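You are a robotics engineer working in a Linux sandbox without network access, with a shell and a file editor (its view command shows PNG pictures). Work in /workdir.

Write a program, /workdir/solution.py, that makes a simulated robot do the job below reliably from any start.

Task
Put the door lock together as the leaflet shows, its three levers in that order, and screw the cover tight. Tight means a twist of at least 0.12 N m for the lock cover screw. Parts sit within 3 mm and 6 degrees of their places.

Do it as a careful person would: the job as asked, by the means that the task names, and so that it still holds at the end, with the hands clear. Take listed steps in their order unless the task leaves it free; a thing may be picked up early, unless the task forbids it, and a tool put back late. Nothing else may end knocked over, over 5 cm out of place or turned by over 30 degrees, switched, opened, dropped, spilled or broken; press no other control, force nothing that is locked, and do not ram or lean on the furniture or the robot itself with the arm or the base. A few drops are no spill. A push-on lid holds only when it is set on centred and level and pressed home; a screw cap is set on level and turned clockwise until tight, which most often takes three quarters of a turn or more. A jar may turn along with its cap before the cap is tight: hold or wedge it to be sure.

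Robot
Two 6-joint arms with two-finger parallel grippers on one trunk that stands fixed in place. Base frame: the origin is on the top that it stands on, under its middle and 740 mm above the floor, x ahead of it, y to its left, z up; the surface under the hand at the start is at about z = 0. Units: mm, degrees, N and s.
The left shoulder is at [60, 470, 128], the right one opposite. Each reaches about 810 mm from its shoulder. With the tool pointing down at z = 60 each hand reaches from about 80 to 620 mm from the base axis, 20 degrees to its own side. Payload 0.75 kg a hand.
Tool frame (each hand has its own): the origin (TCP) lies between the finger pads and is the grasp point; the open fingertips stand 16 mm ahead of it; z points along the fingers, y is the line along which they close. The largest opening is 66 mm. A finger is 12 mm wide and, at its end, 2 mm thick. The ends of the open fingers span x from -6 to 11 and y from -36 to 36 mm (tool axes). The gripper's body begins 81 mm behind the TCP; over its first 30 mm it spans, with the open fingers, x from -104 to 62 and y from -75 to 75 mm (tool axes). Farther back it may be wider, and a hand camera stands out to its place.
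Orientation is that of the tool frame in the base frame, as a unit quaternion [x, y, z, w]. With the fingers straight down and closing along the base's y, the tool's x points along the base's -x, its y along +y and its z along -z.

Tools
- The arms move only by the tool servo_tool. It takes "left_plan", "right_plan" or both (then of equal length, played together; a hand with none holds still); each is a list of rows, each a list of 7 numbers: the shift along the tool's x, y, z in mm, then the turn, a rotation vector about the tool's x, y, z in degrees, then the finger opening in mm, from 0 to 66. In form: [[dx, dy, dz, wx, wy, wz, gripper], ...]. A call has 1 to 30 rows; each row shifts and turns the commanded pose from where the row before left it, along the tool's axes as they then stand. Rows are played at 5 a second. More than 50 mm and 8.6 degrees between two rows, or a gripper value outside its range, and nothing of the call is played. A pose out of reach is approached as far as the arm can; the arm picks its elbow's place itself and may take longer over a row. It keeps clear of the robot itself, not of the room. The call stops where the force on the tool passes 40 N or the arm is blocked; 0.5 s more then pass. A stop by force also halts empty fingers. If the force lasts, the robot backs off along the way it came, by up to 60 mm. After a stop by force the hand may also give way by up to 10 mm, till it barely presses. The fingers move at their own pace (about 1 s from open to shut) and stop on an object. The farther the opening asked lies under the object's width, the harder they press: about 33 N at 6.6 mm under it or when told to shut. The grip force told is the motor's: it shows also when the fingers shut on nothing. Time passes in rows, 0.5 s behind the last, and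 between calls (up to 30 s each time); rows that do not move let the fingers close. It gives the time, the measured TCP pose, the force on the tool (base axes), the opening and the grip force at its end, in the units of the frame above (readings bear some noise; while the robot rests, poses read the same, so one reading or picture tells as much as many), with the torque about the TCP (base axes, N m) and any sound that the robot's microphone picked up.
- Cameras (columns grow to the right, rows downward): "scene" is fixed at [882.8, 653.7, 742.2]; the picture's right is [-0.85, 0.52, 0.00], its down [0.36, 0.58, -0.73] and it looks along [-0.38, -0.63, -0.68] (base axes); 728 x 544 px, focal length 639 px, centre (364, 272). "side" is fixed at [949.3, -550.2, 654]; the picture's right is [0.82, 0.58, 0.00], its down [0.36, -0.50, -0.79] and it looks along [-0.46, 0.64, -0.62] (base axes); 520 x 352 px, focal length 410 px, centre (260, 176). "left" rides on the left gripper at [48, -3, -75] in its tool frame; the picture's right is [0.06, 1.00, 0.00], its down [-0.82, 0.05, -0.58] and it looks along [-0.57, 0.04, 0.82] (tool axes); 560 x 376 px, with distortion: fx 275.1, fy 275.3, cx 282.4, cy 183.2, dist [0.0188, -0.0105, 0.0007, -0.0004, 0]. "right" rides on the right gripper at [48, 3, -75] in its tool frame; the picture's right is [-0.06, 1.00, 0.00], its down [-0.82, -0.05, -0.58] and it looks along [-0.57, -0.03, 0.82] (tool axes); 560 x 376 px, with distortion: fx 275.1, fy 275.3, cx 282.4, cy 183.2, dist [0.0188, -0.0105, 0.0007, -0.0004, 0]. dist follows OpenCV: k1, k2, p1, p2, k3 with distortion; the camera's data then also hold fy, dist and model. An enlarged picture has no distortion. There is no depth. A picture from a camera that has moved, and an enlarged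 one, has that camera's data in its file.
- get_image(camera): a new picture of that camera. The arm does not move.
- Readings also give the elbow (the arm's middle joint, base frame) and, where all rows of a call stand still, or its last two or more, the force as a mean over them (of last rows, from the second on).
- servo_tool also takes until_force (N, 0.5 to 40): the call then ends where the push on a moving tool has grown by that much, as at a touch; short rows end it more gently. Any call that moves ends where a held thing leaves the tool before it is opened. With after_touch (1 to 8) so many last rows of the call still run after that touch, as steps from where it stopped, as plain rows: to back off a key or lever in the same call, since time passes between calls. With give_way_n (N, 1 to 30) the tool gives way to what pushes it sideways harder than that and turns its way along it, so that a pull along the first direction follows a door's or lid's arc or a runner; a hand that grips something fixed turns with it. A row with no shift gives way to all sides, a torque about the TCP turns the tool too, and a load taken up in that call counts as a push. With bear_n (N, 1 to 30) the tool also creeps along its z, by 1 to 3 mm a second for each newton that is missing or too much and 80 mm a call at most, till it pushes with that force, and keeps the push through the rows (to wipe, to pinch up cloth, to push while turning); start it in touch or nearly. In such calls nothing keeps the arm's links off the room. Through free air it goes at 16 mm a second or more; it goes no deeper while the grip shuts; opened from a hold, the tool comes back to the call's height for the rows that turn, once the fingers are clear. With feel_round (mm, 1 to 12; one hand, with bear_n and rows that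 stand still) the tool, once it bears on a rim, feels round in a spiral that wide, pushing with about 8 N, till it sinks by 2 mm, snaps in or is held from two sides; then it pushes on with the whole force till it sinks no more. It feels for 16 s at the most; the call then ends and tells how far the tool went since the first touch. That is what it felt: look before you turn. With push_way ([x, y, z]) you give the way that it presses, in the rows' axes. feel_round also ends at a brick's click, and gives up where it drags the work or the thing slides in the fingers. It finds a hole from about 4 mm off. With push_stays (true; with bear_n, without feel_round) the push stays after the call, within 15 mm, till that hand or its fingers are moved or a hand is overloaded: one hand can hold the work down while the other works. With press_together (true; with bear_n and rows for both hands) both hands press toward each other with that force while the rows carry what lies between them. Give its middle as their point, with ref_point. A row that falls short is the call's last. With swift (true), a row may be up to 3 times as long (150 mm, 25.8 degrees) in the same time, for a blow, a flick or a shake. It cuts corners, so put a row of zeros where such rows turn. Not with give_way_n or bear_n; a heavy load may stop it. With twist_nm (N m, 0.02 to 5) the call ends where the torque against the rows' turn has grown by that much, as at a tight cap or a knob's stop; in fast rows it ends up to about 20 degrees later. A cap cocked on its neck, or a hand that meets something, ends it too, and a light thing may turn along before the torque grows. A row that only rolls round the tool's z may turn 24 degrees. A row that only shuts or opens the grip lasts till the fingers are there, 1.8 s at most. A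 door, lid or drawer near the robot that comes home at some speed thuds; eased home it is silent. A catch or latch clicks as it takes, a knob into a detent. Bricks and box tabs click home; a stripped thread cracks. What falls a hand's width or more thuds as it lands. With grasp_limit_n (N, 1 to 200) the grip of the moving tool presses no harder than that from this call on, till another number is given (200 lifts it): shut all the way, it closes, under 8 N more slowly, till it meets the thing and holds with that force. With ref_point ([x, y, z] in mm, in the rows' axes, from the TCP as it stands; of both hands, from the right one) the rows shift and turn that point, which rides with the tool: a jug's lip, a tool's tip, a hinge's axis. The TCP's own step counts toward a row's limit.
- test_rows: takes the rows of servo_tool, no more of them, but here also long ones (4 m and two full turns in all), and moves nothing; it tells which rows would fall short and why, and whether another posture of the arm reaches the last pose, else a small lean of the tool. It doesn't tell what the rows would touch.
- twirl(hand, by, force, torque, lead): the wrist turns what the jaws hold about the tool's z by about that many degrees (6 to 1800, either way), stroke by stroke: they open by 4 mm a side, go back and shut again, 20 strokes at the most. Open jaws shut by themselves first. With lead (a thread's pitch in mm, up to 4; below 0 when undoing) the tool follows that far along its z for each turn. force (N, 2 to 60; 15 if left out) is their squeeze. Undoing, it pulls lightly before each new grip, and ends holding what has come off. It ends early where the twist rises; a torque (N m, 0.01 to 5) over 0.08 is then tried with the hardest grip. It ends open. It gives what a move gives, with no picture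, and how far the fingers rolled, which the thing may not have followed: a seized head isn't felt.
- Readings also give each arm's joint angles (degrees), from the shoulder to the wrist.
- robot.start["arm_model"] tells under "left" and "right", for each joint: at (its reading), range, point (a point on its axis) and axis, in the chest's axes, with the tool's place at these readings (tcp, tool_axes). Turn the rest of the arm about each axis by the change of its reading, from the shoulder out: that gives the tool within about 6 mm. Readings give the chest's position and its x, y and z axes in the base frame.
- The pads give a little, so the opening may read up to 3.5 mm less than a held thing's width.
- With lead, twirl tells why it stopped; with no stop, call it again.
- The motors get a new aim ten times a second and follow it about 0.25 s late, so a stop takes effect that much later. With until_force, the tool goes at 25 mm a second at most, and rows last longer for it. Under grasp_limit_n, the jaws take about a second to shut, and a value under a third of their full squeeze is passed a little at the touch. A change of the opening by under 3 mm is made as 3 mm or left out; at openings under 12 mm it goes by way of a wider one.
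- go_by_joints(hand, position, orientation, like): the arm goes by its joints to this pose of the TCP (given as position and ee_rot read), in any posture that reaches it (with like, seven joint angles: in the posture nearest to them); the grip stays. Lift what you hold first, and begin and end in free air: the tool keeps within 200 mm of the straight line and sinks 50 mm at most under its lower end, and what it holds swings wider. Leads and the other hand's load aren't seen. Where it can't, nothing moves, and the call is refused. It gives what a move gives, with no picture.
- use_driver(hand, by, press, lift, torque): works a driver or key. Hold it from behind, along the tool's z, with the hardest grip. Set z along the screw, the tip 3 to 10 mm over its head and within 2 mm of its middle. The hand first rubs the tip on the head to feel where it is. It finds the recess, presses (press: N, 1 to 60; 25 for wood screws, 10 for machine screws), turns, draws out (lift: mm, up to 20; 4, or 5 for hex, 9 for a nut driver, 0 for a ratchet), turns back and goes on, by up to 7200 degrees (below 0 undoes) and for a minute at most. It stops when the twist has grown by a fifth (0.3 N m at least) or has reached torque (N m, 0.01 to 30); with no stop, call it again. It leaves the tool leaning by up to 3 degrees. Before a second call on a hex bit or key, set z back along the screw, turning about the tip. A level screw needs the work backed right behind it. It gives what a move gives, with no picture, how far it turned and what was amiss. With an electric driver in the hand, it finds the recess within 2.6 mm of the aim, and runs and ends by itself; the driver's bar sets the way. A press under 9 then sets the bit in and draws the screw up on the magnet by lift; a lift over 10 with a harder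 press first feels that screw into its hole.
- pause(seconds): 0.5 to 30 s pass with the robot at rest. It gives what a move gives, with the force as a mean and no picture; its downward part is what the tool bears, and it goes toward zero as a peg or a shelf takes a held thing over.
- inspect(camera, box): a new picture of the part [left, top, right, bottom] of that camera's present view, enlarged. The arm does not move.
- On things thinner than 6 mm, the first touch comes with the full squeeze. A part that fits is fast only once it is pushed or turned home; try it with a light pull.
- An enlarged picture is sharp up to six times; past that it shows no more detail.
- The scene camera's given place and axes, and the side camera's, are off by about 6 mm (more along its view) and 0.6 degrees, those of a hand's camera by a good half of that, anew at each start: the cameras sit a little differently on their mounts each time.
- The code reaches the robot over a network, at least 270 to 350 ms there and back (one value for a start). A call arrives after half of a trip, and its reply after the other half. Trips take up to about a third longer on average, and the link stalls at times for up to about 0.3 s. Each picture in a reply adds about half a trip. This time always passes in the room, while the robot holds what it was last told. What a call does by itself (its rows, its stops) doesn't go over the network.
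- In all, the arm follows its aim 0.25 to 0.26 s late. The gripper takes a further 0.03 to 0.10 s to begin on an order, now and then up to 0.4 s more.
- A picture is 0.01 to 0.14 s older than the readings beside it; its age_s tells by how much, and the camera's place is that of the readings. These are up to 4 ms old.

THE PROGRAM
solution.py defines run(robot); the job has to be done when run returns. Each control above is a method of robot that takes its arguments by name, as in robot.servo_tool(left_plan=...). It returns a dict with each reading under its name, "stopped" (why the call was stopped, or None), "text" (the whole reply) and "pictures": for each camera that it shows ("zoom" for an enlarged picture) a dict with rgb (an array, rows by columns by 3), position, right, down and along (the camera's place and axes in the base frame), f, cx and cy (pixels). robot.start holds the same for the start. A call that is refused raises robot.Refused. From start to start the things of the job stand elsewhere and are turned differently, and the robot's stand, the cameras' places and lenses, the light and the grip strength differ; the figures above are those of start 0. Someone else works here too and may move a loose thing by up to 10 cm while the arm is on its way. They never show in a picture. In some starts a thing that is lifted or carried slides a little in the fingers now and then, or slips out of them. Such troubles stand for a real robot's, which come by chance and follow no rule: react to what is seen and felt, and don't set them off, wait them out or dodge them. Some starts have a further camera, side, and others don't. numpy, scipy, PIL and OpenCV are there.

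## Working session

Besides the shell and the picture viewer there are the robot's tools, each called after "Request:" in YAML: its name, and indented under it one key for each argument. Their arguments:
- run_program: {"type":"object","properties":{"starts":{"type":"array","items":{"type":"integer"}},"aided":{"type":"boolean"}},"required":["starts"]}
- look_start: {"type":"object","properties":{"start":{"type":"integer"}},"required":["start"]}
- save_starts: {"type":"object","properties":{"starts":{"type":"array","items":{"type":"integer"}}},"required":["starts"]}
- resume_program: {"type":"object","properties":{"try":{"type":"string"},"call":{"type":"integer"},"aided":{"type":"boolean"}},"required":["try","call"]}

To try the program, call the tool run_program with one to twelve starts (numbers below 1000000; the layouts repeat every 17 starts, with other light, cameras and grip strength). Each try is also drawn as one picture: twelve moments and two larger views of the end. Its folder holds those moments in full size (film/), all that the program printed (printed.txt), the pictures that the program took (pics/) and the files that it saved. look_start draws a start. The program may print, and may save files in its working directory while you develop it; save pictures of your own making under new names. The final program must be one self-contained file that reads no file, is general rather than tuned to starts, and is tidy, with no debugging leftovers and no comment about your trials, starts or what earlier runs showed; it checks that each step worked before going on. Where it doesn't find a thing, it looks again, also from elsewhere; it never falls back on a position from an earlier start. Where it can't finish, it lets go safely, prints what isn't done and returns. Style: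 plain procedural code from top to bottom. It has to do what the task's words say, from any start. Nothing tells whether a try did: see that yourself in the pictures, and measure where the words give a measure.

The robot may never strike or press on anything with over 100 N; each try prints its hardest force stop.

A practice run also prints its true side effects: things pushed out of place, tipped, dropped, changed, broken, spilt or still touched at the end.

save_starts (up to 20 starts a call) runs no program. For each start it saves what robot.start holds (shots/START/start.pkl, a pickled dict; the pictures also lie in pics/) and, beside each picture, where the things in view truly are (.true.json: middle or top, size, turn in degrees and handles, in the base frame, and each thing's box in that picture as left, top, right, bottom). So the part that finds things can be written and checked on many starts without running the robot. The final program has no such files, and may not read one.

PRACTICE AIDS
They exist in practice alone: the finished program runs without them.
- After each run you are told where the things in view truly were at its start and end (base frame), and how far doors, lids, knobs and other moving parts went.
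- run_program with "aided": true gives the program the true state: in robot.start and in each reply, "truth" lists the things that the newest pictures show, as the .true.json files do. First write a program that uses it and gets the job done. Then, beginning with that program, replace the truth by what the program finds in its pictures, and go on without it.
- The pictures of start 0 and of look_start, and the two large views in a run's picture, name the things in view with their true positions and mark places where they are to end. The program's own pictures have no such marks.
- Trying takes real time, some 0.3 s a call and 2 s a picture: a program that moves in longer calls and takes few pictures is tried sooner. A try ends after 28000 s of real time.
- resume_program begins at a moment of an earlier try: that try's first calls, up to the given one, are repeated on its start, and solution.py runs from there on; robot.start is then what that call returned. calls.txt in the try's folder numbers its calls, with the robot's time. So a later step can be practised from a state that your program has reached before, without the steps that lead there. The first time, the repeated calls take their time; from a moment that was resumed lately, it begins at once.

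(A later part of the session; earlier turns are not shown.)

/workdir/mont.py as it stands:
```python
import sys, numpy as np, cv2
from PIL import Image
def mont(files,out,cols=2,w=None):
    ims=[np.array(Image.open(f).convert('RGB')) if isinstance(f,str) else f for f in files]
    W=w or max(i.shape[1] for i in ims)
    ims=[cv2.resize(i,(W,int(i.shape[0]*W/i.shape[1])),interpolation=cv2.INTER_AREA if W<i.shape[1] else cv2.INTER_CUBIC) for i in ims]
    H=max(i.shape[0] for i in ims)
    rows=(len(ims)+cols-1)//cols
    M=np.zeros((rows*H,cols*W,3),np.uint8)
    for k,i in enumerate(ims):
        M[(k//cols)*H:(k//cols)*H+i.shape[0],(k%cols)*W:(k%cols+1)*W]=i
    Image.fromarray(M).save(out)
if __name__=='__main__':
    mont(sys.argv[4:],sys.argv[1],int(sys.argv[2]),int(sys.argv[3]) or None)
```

```bash
cd /workdir && ls && wc -c src/*.py && cat dev/load.py && cat dev/x.py && cat solution.py
```

```text
__pycache__
case_ba.pkl
dev
leaf.py
m1.png
m2.png
m3.png
mont.py
pics
plotlay.py
runs
shots
solution.py
src
start0
 2014 src/10_geometry.py
 4866 src/20_solids.py
10077 src/30_models.py
 8598 src/40_fit.py
 6892 src/45_search.py
 6049 src/50_belief.py
 6335 src/60_arm.py
 6388 src/70_look.py
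 6612 src/72_find.py
 5034 src/75_paths.py
 2849 src/78_locate.py
 7391 src/80_grips.py
 4041 src/82_pick.py
 4715 src/83_regrasp.py
 4462 src/84_seat.py
 6431 src/86_case.py
  957 src/88_drive.py
 3001 src/90_run.py
96712 total
"""Development only: runs the source pieces in one namespace."""
import glob,sys
sys.path.insert(0,'/workdir/dev'); sys.path.insert(0,'/workdir')
for _f in sorted(glob.glob('/workdir/src/*.py')): exec(compile(open(_f).read(),_f,'exec'))
from PIL import Image
from mont import mont
import rec
np.set_printoptions(precision=2,suppress=True,linewidth=170)
def draw(view,items,k=1,others=(),im=None,crop=None):
    im=cv2.resize(view['rgb'],None,fx=k,fy=k,interpolation=cv2.INTER_CUBIC) if im is None else im
    allp=[]
    for n,(m,T) in enumerate(items):
        s=showing(m,T,view,others); px=(project(view,apply(T,m['points'][s]))+.5)*k-.5; allp.append(px)
        for p in px: cv2.circle(im,(int(p[0]*16),int(p[1]*16)),10,[(255,0,0),(0,255,0),(0,255,255),(255,0,255)][n%4],-1,cv2.LINE_AA,4)
    if crop and len(np.vstack(allp)):
        p=np.vstack(allp); c=(p.min(0)+p.max(0))/2; s=max((p.max(0)-p.min(0))*[1,1.33])/2+crop
        im=cv2.getRectSubPix(im,(int(2*s),int(1.5*s)),tuple(map(float,c)))
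    return im
def ortho(view,T,z,xr,yr,k,grid=10):
    xs=np.arange(xr[0],xr[1],1/k); ys=np.arange(yr[1],yr[0],-1/k); X,Y=np.meshgrid(xs,ys)
    px=project(view,apply(T,np.stack([X,Y,0*X+z],-1))).astype(np.float32)
    im=cv2.remap(view['rgb'],px[...,0],px[...,1],cv2.INTER_CUBIC)
    im=(255*(im/255.)**.7).astype(np.uint8)
    for x in np.arange(np.ceil(xr[0]/grid)*grid,xr[1],grid):
        cv2.putText(im,'%d'%x,(int((x-xr[0])*k)-8,12),0,.4,(255,0,0),1)
        for y in np.arange(np.ceil(yr[0]/grid)*grid,yr[1],grid):
            cv2.drawMarker(im,(int(round((x-xr[0])*k)),int(round((yr[1]-y)*k))),(255,0,0),0,5,1)
    for y in np.arange(np.ceil(yr[0]/grid)*grid,yr[1],grid): cv2.putText(im,'%d'%y,(0,int((yr[1]-y)*k)+4),0,.4,(255,0,0),1)
    return im
def truth_pose(t): return shift(t['centre'][0],t['centre'][1],0)@rz(t['yaw'])
"""Development only: the source pieces plus logging helpers, for experiments run as solution.py."""
import sys; sys.path.insert(0,'/workdir/dev')
from load import *
import time,pickle,traceback
LOG=None
def log(*a):
    global LOG
    if LOG is None: LOG=open('log.txt','w')
    print('%6.1f'%(now['reading']['time_s'] if 'reading' in now else 0),*[np.round(x,2) if isinstance(x,(float,np.ndarray)) else x for x in a],file=LOG,flush=True)
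NAMES={'rim lock case':'case','latch bolt':'latch','latch spring':'spring','spindle follower':'follower','dead bolt':'dead bolt','brass lock lever':'brass lever','blued lock lever':'blued lever','copper lock lever':'copper lever','lock cover':'cover','lock leaflet':'leaflet','short screwdriver':'driver','lock cover board':'tool board','lock parts board':'parts board','lock cover screw':'screw'}
def flat_of(T): return np.r_[T[:3,3],heading(T[:3,0]),angle(T[:3,2],UP)]
shots=[0]
def snap(view,names,tag=''):
    im=draw(view,[(MODELS[n],place(n)) for n in names if n in state],1)
    shots[0]+=1; cv2.putText(im,'%d %s'%(shots[0],tag),(4,16),0,.5,(255,255,0),1); Image.fromarray(im).save('v%03d.jpg'%shots[0],quality=88)
_accept=accept; __all__=None; del __all__
def accept(name,view,T,info):
    step=gap(place(name),T); s=_accept(name,view,T,info)
    log('  saw',name,view['camera'],'step',step,'surprise %.0f'%s,'support %.2f'%support(MODELS[name],place(name),view,neighbours(name))[0]); return s
import load as _l; _l.accept=accept
def seed(robot):
    """Park, calibrate, and take the furniture from the truth."""
    wake(robot)
    for h in HANDS: park(h); calibrate_fingers(h)
    truth=list(robot.start['truth'])
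    for cam in robot.start['pictures']:
        if cam not in HANDS: truth+=[t for t in robot.get_image(camera=cam)['truth'] if t['name'] not in [u['name'] for u in truth]]
    for t in truth:
        if NAMES.get(t['name']) in FURNITURE: believe(NAMES[t['name']],truth_pose(t),(2,2,.2,.05,.05,1))
        if NAMES.get(t['name'])=='driver': believe('driver',shift(*t['centre'][:2],12)@rz(t['yaw']+95),(5,5,2,2,2,5))
    for cam in robot.start['pictures']:
        if cam in HANDS: continue
        for n in FURNITURE[:3]:
            if n in state: observe(n,zoom(cam,corners_of(n),20),.35)
    return truth
def tell(h,tag=''):
    r=now['reading']; log(tag,h,tip(h)[:3,3],'F',np.array(r[h+'_contact_force']),'M',np.array(r[h+'_wrist_torque']),'w',r[h+'_gripper_width'],r[h+'_grasp_force'],r['stopped'])
def traced(fn,fmt):
    """Replace a source function by one that logs its result."""
    f=getattr(_l,fn)
    def g(*a,**k):
        r=f(*a,**k); fmt(r,*a,**k); return r
    setattr(_l,fn,g); globals()[fn]=g
traced('search',lambda r,name,view,point,att: log('    search',name,view['camera'],point[:2].round(),len(att),'score %.2f'%r[0],flat_of(r[1])))
def tile(view,name,tag=''):
    im=cv2.resize(draw(view,[(MODELS[name],place(name))],2,crop=30),(280,210),interpolation=cv2.INTER_AREA); cv2.putText(im,tag,(3,12),0,.4,(255,255,0),1); return im
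def wrapped(fn,before=None,after=None):
    f=getattr(_l,fn)
    def g(*a,**k):
        if before: before(*a,**k)
        try: r=f(*a,**k)
        except Trouble as e: log('!!',fn,e); raise
        if after: after(r,*a,**k)
        return r
    setattr(_l,fn,g); globals()[fn]=g
TILES=[]
def keep(view,names,tag='',size=(400,270)):
    im=draw(view,[(MODELS[n],place(n)) for n in names if n in state],1) if 0 else view['rgb'].copy()
    for i,n in enumerate(names):
        if n in state: im=draw(view,[(MODELS[n],place(n))],1,neighbours(n),im)
    shots[0]+=1; cv2.putText(im,'%d %s'%(shots[0],tag),(4,18),0,.65,(255,255,0),2); Image.fromarray(im).save('v%03d.jpg'%shots[0],quality=85); return shots[0]
def _obs(r,name,view,*a,**k):
    n=keep(view,[name],name+(' ok' if r else ' NO')); log('  observe #%d'%n,name,view['camera'],r,'' if r else 'share %.2f len %d'%tuple(now['last'][:2]))
wrapped('match',after=lambda r,*a,**k: now.__setitem__('last',r))
wrapped('observe',after=_obs)
wrapped('enter',after=lambda r,name,view,*a: log('ENTER #%d'%keep(view,[name],'enter '+name),name,view['camera'],flat_of(place(name))))
_calls=[0]
wrapped('send',after=lambda r,*a,**k: _calls.__setitem__(0,_calls[0]+1))
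wrapped('settle',before=lambda *a,**k: now.__setitem__('c0',_calls[0]),after=lambda r,hand,T,*a,**k: log('  settle',r,'calls',_calls[0]-now['c0'],gap(tip(hand),T)))
wrapped('grasp',after=lambda r,hand,*a: tell(hand,'  grasp'))
wrapped('best_grip',after=lambda r,hand,name,T,*a,**k: log('best_grip',hand,name,r,'lean %.0f'%angle((T@GRIPS[name][0][r[1]])[:3,2],-UP),GRIPS[name][0][r[1]][:3,3]))
def seat_err(name):
    return min((gap(SEATS[name]@a,inv(place(BASES[name]))@place(name)) for a in ALIKE.get(name,[np.eye(4)])),key=lambda g:norm(g[3:]))
def _play(r,hand,path,*a,**k):
    if now.get('insink') and load_of(hand): log('     sink',now['insink'],seat_err(now['insink']),'F',np.array(r[hand+'_contact_force']),true_seat(now['insink']))
wrapped('play',after=_play)
wrapped('sink',before=lambda hand,*a: now.__setitem__('insink',load_of(hand)),after=lambda r,*a: now.pop('insink'))
wrapped('slide_case',after=lambda r,step,pivot: log('   drag step',step[[0,1,5]],'case',flat_of(place('case'))[[0,1,3]],'F',np.array(now['reading'][now['hand']+'_contact_force'])))
wrapped('drag_case',before=lambda hand,handle,k,w,route: (now.__setitem__('hand',hand),log('DRAG',hand,handle,flat_of(place('case'))[[0,1,3]],'->',flat_of(route[-1])[[0,1,3]],len(route))),after=lambda r,*a: log('DRAGGED',flat_of(place('case'))[[0,1,3]]))
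wrapped('seat_plan',after=lambda r,hand,name,*a: log('seat_plan',name,'cost %.2f drop %.1f lean %.0f'%(r[0],r[2],angle((r[1]@inv(state[name]))[:3,2],-UP))))
wrapped('put_plan',after=lambda r,hand,name,*a: log('put_plan',name,'cost %.2f'%r[0],r[1] is not None and flat_of(r[1])))
wrapped('put_down',before=lambda hand,name,T: log('PUT DOWN',name,flat_of(T)))
wrapped('look_at_seat',after=lambda r,hand,name: log('  at seat',name,seat_err(name),true_seat(name)))
wrapped('review',after=lambda r,hand,name: log('REVIEW',name,seated(name),seat_err(name)))
wrapped('locate',before=lambda name: (name not in state or name in now['missed']) and log('LOCATE',name,now['missed'].get(name)))
for _n in ('fit_part','recover','survey'): wrapped(_n)
TABLES=('state','slots','carrier','shoulder','joints','opening','command','bias','doubt')
def checkpoint(tag):
    n=now['robot'].n
    pickle.dump(({k:v for k,v in now.items() if k!='robot'},{t:getattr(_l,t) for t in TABLES},n),open('cp_%s.pkl'%tag.replace(' ','_'),'wb')); log('CHECKPOINT',tag,'call',n,'cpu %.0f'%time.process_time())
def restore(robot,run,tag):
    a,b,n=pickle.load(open('/workdir/runs/%s/cp_%s.pkl'%(run,tag),'rb')); now.update(a,robot=robot); robot.n=n
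    for t in TABLES: getattr(_l,t).update(b[t])
def true_of(name):
    """The truth's entry nearest to the believed place of a thing."""
    c=apply(place(name),MIDDLES[name]); ts=[t for t in now['reading'].get('truth',[]) if NAMES.get(t['name'])==name.split()[-1] or NAMES.get(t['name'])==name]
    t=min(ts,key=lambda t:norm(t['centre']-c),default=None)
    return t and (t['centre'],t['yaw'],t['tilt'])
def true_seat(name):
    """The true middle of a thing relative to its seat, in the base's frame."""
    a,b=true_of(name),true_of(BASES[name])
    return a and b and ('TRUE',(apply(inv(shift(*b[0][:2],0)@rz(b[1])),a[0])-apply(SEATS[name],MIDDLES[name])).round(1).tolist(),'tilt',a[2])
import sys; sys.path.insert(0,'/workdir/dev')
from x import *
def roll(hand,degrees,step=23,rest=1,**o):
    n=int(np.ceil(abs(degrees)/step)); w=float(opening[hand])
    r=take_reading(now['robot'].servo_tool(**{hand+'_plan':[[0,0,0,0,0,degrees/n,w]]*n+[[0,0,0,0,0,0,w]]*rest},**o))
    command[hand]=command[hand]+np.r_[0,0,0,0,0,degrees]
    if r['stopped']: lose_track(hand)
    return r
def run(robot):
    robot=rec.Rec(robot); restore(robot,'019_start0','second_screw'); h='left'; s='first screw'
    def goal(up): 
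        p=apply(place(s),(0,0,11)); p[2]=47.6
        return facing_pose(h,p+up*UP,0,-150)@shift(3.5,0,0)
    def say(tag):
        r=now['reading']; log(tag,'q6 %.1f lead %.2f'%(joints[h][5],lead_of(h)[5]),'Mz',r[h+'_wrist_torque'][2],'F',r[h+'_contact_force'],'w',r[h+'_gripper_width'],'screw in hand',(inv(tip(h))@place(s))[:2,3],'z %.1f'%tip(h)[2,3],true_of(s),true_of('case'),r['stopped'] or '')
    try:
        travel(h,goal(25),18)
        look_at(h,'cover',.42,adrift('cover',1,1)); look_at(h,s,.45,adrift(s,2,3)); look_from_afar(s,'cover')
        glide(h,goal(4),6,width=18); settle(h,goal(0),.7,.7,1,12); say('start'); checkpoint('aimed')
        for k in range(9):
            set_fingers(h,0,2); say('shut')
            if k<6: roll(h,300); say('ROLLED')
            else:
                for j in range(12):
                    r=roll(h,25,9); say('  step')
            set_fingers(h,16,2); roll(h,-300); say('back')
            if k%2: loosen(s,(.01,.01,1.5,.1,.1,.1)); look_from_afar(s,'cover'); log(seat_err(s))
    except Trouble as e:
        log('TROUBLE',e)
```

```bash
cd /workdir && cat src/10_geometry.py src/60_arm.py src/75_paths.py
```

```text
import contextlib
import functools
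import itertools

import cv2
import numpy as np
from numpy.linalg import inv, norm
from scipy import ndimage
from scipy.spatial import ConvexHull, distance
from scipy.spatial.transform import Rotation

# ---------------------------------------------------------------- frames (mm, degrees)


def frame(R=None, p=(0, 0, 0)):
    T = np.eye(4)
    T[:3, 3] = p
    if R is not None:
        T[:3, :3] = R
    return T


def turn(vector):
    return frame(cv2.Rodrigues(np.radians(np.asarray(vector, float)))[0])


def turn_of(T):
    return Rotation.from_matrix(T[:3, :3]).as_rotvec(degrees=True)


def shift(x, y, z):
    return frame(None, (x, y, z))


def rx(a):
    return turn((a, 0, 0))


def ry(a):
    return turn((0, a, 0))


def rz(a):
    return turn((0, 0, a))


def apply(T, points):
    return np.asarray(points, float) @ T[:3, :3].T + T[:3, 3]


def unit(v):
    v = np.asarray(v, float)
    return v / np.maximum(norm(v, axis=-1, keepdims=True), 1e-12)


def wrap(a):
    return (a + 180) % 360 - 180


def heading(v):
    return np.degrees(np.arctan2(v[1], v[0]))


def angle(a, b):
    return np.degrees(np.arccos(np.clip(unit(a) @ unit(b), -1, 1)))


def nudged(T, step):
    """T shifted by step[:3] and turned about its own origin by step[3:], both in the outer axes."""
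    return frame(turn(step[3:])[:3, :3] @ T[:3, :3], T[:3, 3] + step[:3])


def gap(A, B):
    """The step that nudges A into B."""
    return np.r_[B[:3, 3] - A[:3, 3], turn_of(B[:3, :3] @ A[:3, :3].T)]


def near(A, B, mm, degrees):
    step = gap(A, B)
    return norm(step[:3]) <= mm and norm(step[3:]) <= degrees


def swing(a, b):
    """The least turn that takes direction a into direction b."""
    axis = np.cross(unit(a), unit(b))
    if norm(axis) < 1e-9:
        axis = np.cross(unit(a), (0.6, 0.8, 0.01))
    return turn(unit(axis) * angle(a, b))


def level(T):
    return rz(heading(T[:3, 0])) + shift(*T[:3, 3]) - np.eye(4)


DOWN = ry(180)
UP = np.array([0.0, 0.0, 1.0])

# ---------------------------------------------------------------- moving the arms

FRICTION = np.array([0.17, 0.75, 0.5, 0.16, 0.22, 0.32])
SCATTER = np.array([0.07, 0.15, 0.25, 0.17, 0.17, 0.25])
PASSING = np.array([0.1, 0.12, 0.12, 0.2, 0.2, 0.2])
MOUNTS = {"left": (47.9, -2.78, -75.1, -28.03, -26.46, 83.61), "right": (47.95, 2.76, -75.2, -26.84, -28.51, 90.22)}


def read_tip(reading, hand):
    return frame(Rotation.from_quat(reading[hand + "_ee_rot"]).as_matrix(), reading[hand + "_position"]) @ TIP


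def take_reading(reading):
    now["reading"] = reading
    for hand in HANDS:
        q = solve(hand, read_tip(reading, hand))
        if np.isnan(q).any():
            q = np.delete(reading[hand + "_joint angles"], 2) * ((-1, 1, 1, -1, 1, -1) if hand == "left" else 1)
        kept = np.exp(-max(norm(q - joints.get(hand, q)) - 0.2, 0) / 60)
        passing = slots[hand][12:]
        now["cov"][passing] *= kept
        now["cov"][:, passing] *= kept
        now["cov"][passing, passing] += (1 - kept ** 2) * PASSING ** 2
        state[hand] = state[hand] * np.repeat([1, 1, kept], 6)
        joints[hand] = q
    return reading


def wake(robot):
    for table in (now, state, slots, carrier, joints):
        table.clear()
    now.update(robot=robot, cov=np.zeros((0, 0)), mistaken={}, missed={}, cast={}, lenses={}, witnesses=set())
    chest = frame(Rotation.from_matrix(np.transpose(robot.start["chest axes"])).as_matrix(), robot.start["chest position"])
    for hand, side in zip(HANDS, (1, -1)):
        shoulder[hand] = shift(*chest[:3, 3].round()) @ rz(round(heading(chest[:3, 0]))) @ shift(60, 470 * side, 0)
        opening[hand], bias[hand] = 66, np.zeros(6)
        believe(hand, np.zeros(18), np.r_[1, 1, 1, 3, 3, 3, np.full(6, 0.6), PASSING])
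    take_reading(robot.start)
    for hand in HANDS:
        lose_track(hand)
    for camera, picture in robot.start["pictures"].items():
        view = view_of(picture)
        pose, tone = view["pose"], view["tone"].reshape(-1, 3)
        now["lenses"][camera] = {key: view[key] for key in ("f", "centre", "size")}
        now["cast"][camera] = np.median(tone[(np.abs(tone[:, 2] - 0.03) < 0.13) & (tone[:, 0] > 4.6)], axis=0) * (0, 1, 1)
        if camera in HANDS:
            mount = inv(TIP) @ nudged(np.eye(4), np.array(MOUNTS[camera]))
            believe(camera + " camera", mount, (4, 3, 4, 0.35, 0.35, 0.35), on=camera)
        else:
            sight = np.r_[12 * pose[:3, 2], 0, 0, 0]
            believe(camera + " camera", pose, np.outer(sight, sight) + inv(stiffness(6, 0.6)))


def row(A, B, width):
    step = inv(A @ inv(TIP)) @ B @ inv(TIP)
    return [*map(float, step[:3, 3]), *map(float, turn_of(step)), float(width)]


def between(A, B, mm, degrees):
    """Poses in even steps from A, which is left out, to B."""
    step = gap(A, B)
    n = int(max(1, np.ceil(norm(step[:3]) / mm), np.ceil(norm(step[3:]) / degrees)))
    return [nudged(A, step * k / n) for k in range(1, n + 1)]


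def lose_track(hand):
    """After a call that chose its own way, the joints are taken to rest in the middle of their dead bands."""
    command[hand], doubt[hand] = joints[hand] + sag(joints[hand]) + bias[hand], np.ones(6)


def send(hand, aims, rest=1, **options):
    """Play the rows that take the joints' aims through these values."""
    poses = [links(hand, command[hand])[2]]
    for aim in aims:
        poses += between(poses[-1], links(hand, aim)[2], 44, 8.3)
    rows = [row(A, B, opening[hand]) for A, B in zip(poses, poses[1:] + poses[-1:] * rest)]
    for first in range(0, len(rows), 30):
        reading = take_reading(now["robot"].servo_tool(**{hand + "_plan": rows[first:first + 30]}, **options))
        if reading["stopped"]:
            lose_track(hand)
            raise Trouble("the %s arm was stopped: %s" % (hand, reading["stopped"]))
    command[hand] = aims[-1] if len(aims) else command[hand]
    return reading


def lead_of(hand):
    """How far each joint's aim lies ahead of the joint, gravity apart."""
    return command[hand] - joints[hand] - sag(joints[hand]) - bias[hand]


def play(hand, path, width=None, rest=1, free=True, **options):
    """Lead the joint readings along the path, making up for sag and for the friction of joints that turn round."""
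    opening[hand] = opening[hand] if width is None else width
    start = anchor = joints[hand]
    lead, aims = lead_of(hand).clip(-FRICTION, FRICTION), []
    for q in path:
        going = np.abs(q - anchor) > 0.03
        lead = np.where(going, np.sign(q - anchor) * FRICTION, lead)
        anchor = np.where(going, q, anchor)
        aims.append(q + sag(q) + bias[hand] + lead)
    reading = send(hand, aims, rest, **options)
    if free and aims:
        doubt[hand] = doubt[hand] + (0.3 * SCATTER) ** 2 + (0.01 * norm(anchor - start)) ** 2
        gain = np.where(anchor != start, doubt[hand] / (doubt[hand] + SCATTER ** 2), 0)
        bias[hand], doubt[hand] = bias[hand] + gain * (lead_of(hand) - lead), doubt[hand] * (1 - gain)
    return reading


def glide(hand, T, mm=25, **options):
    """Go straight to T, this many mm a row."""
    return play(hand, [readings_for(hand, pose) for pose in between(tip(hand), T, mm, max(mm / 4, 3))], **options)


def joint_path(hand, start, end):
    for n in itertools.count(max(1, int(np.abs(end - start).max() / 8))):
        path = np.linspace(start, end, n + 1)
        poses = [links(hand, q)[2] for q in path]
        if all(near(A, B, 34, 7.6) for A, B in zip(poses, poses[1:])):
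            return list(path[1:])


def settle(hand, T, across, height, degrees=1.0, tries=8, free=True):
    """The joints stick and slip: go for T again until the fingertips are there within these bounds."""
    for left in range(tries, -1, -1):
        miss = gap(tip(hand), T)
        ease = 1 if left > tries / 2 else 1.5
        if norm(miss[:2]) < across * ease and abs(miss[2]) < height * ease and norm(miss[3:]) < degrees * ease:
            return True
        if left:
            glide(hand, T, 10, free=free)
    return False


def relax(hand):
    """Stop pressing: aim each joint at where it is."""
    send(hand, [joints[hand] + sag(joints[hand]) + bias[hand]])


def set_fingers(hand, width, rest=2, **options):
    reading = play(hand, [], width, rest, **options)
    return reading[hand + "_gripper_width"]
# ---------------------------------------------------------------- keeping clear


def load_of(hand):
    return next((name for name in things() if carrier[name] == hand), None)


def surroundings(*left_out):
    """The placed models of everything that does not ride on a hand."""
    return [(MODELS[name], place(name), radius_of(name)) for name in things()
            if name not in left_out and carrier[name] not in HANDS]


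def other_hand(hand):
    return HANDS[hand == "left"]


def partner(hand):
    """The other hand as an obstacle."""
    return [(gripper(66), tip(other_hand(hand)), 220)]


def room(model, T, scene, far=30.0):
    """The gap between a placed model and the bench or anything in the scene."""
    corners = apply(T, model["corners"])
    low, high = corners.min(0), corners.max(0)
    far = min(far, low[2])
    for other, pose, radius in scene:
        if (pose[:3, 3] + radius + max(far, 0) > low).all() and (pose[:3, 3] - radius - max(far, 0) < high).all():
            far = apart(model, T, other, pose, far)
    return far


def arm_room(hand, q):
    """The gap between the arm's links and the leaflet, the one thing tall enough to meet them."""
    if "leaflet" not in state:
        return 100.0
    elbow, wrist, fingertips = links(hand, q)
    knots = [shoulder[hand][:3, 3], elbow[:3, 3], wrist[:3, 3], apply(fingertips, (0, 0, -150))]
    points = apply(inv(place("leaflet")), np.vstack([np.linspace(a, b, 16) for a, b in zip(knots, knots[1:])]))
    edges = MODELS["leaflet"]["points"][::2]
    return np.sqrt(((points[:, None] - edges) ** 2).sum(2).min()) - 40


def strain(hand, T):
    """0 for a pose that the arm holds with ease, rising to 1 at the limits of its reach and joints."""
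    q = solve(hand, T) - state[hand][:6]
    margin = np.minimum(q - LIMITS[0], LIMITS[1] - q).min(-1)
    return np.nan_to_num(np.max([0 * margin, (58 - q[..., 2]) / 32, 1 - margin / 12, (32 - q[..., 4]) / 18], axis=0), nan=9)


def raised(q, degrees):
    return q + np.array([0, -1, 0.2, 0, 0.8, 0]) * degrees


def travel(hand, T, width=None):
    """Go to T by the joints, as high above the things as it takes."""
    goal = readings_for(hand, T)
    scene, load = surroundings() + partner(hand), load_of(hand)
    model = gripper(round(max(width or opening[hand], width_of(hand))))

    def free(q):
        pose = links(hand, q + joint_errors(hand, q))[2]
        least = room(model, pose, scene)
        return room(MODELS[load], pose @ state[load], scene, least) if load else least

    needed, best = min(free(joints[hand]) - 1, free(goal) - 1, 20), None
    for lift in (0, 4, 8, 14, 22, 32):
        knots = [joints[hand], raised(joints[hand], lift), raised(goal, lift), goal] if lift else [joints[hand], goal]
        path = [q for a, b in zip(knots, knots[1:]) for q in joint_path(hand, a, b)]
        least = min(map(free, path))
        if best is None or least > best[0]:
            best = least, path
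        if least >= needed:
            break
    play(hand, best[1], width)


def park(hand):
    now["witnesses"].discard(hand)
    T = shift(330, 560 * np.sign(shoulder[hand][1, 3]), 200) @ DOWN
    if not near(tip(hand), T, 30, 15):
        travel(hand, T)


def make_way_for(hand):
    park(other_hand(hand))


def nearer_hand(point):
    return min(HANDS, key=lambda hand: norm(point[:2] - shoulder[hand][:2, 3]))


def facing_pose(hand, point, lean, roll, veer=0.0):
    """The hand at the point, leaning outward from its shoulder and rolled about its own axis."""
    return shift(*point) @ rz(heading(point - shoulder[hand][:3, 3]) + veer) @ ry(-lean) @ rz(roll) @ DOWN


def lookout(hand, point, distance, lean=0):
    """A free pose from which the hand's camera sees the point between the open fingers, from about that far and that lean."""
    scene, choices = surroundings(), []
    for farther, leant, (roll, veer) in itertools.product((0, 30, 70, 120), range(0, 50, 8),
                                                          ((0, 0), (-40, 0), (40, 0), (180, 0), (0, -25), (0, 25))):
        sight = apply(shift(*state[hand + " camera"][:3, 3]) @ ry(-20), (0, 0, distance + farther))
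        T = facing_pose(hand, point, leant, roll, veer) @ shift(*-sight)
        cost = strain(hand, T)
        if cost < 0.8:
            choices.append((cost + abs(leant - lean) / 30 + farther / 40 + (abs(roll) + abs(veer)) / 60, T))
    for _, T in sorted(choices, key=lambda item: item[0]):
        if (room(gripper(66), T, scene) >= 24 and room(gripper(66), T, partner(hand), 60) >= 60
                and arm_room(hand, readings_for(hand, T)) > 5):
            return T
    raise Trouble("the %s hand finds no place to look from" % hand)


def call_witness(hand, point):
    """Have the other hand's camera watch from the side what this hand does at the point."""
    other = other_hand(hand)
    if other not in now["witnesses"]:
        with contextlib.suppress(Trouble):
            travel(other, lookout(other, point, 320, 40), 66)
            now["witnesses"].add(other)
```

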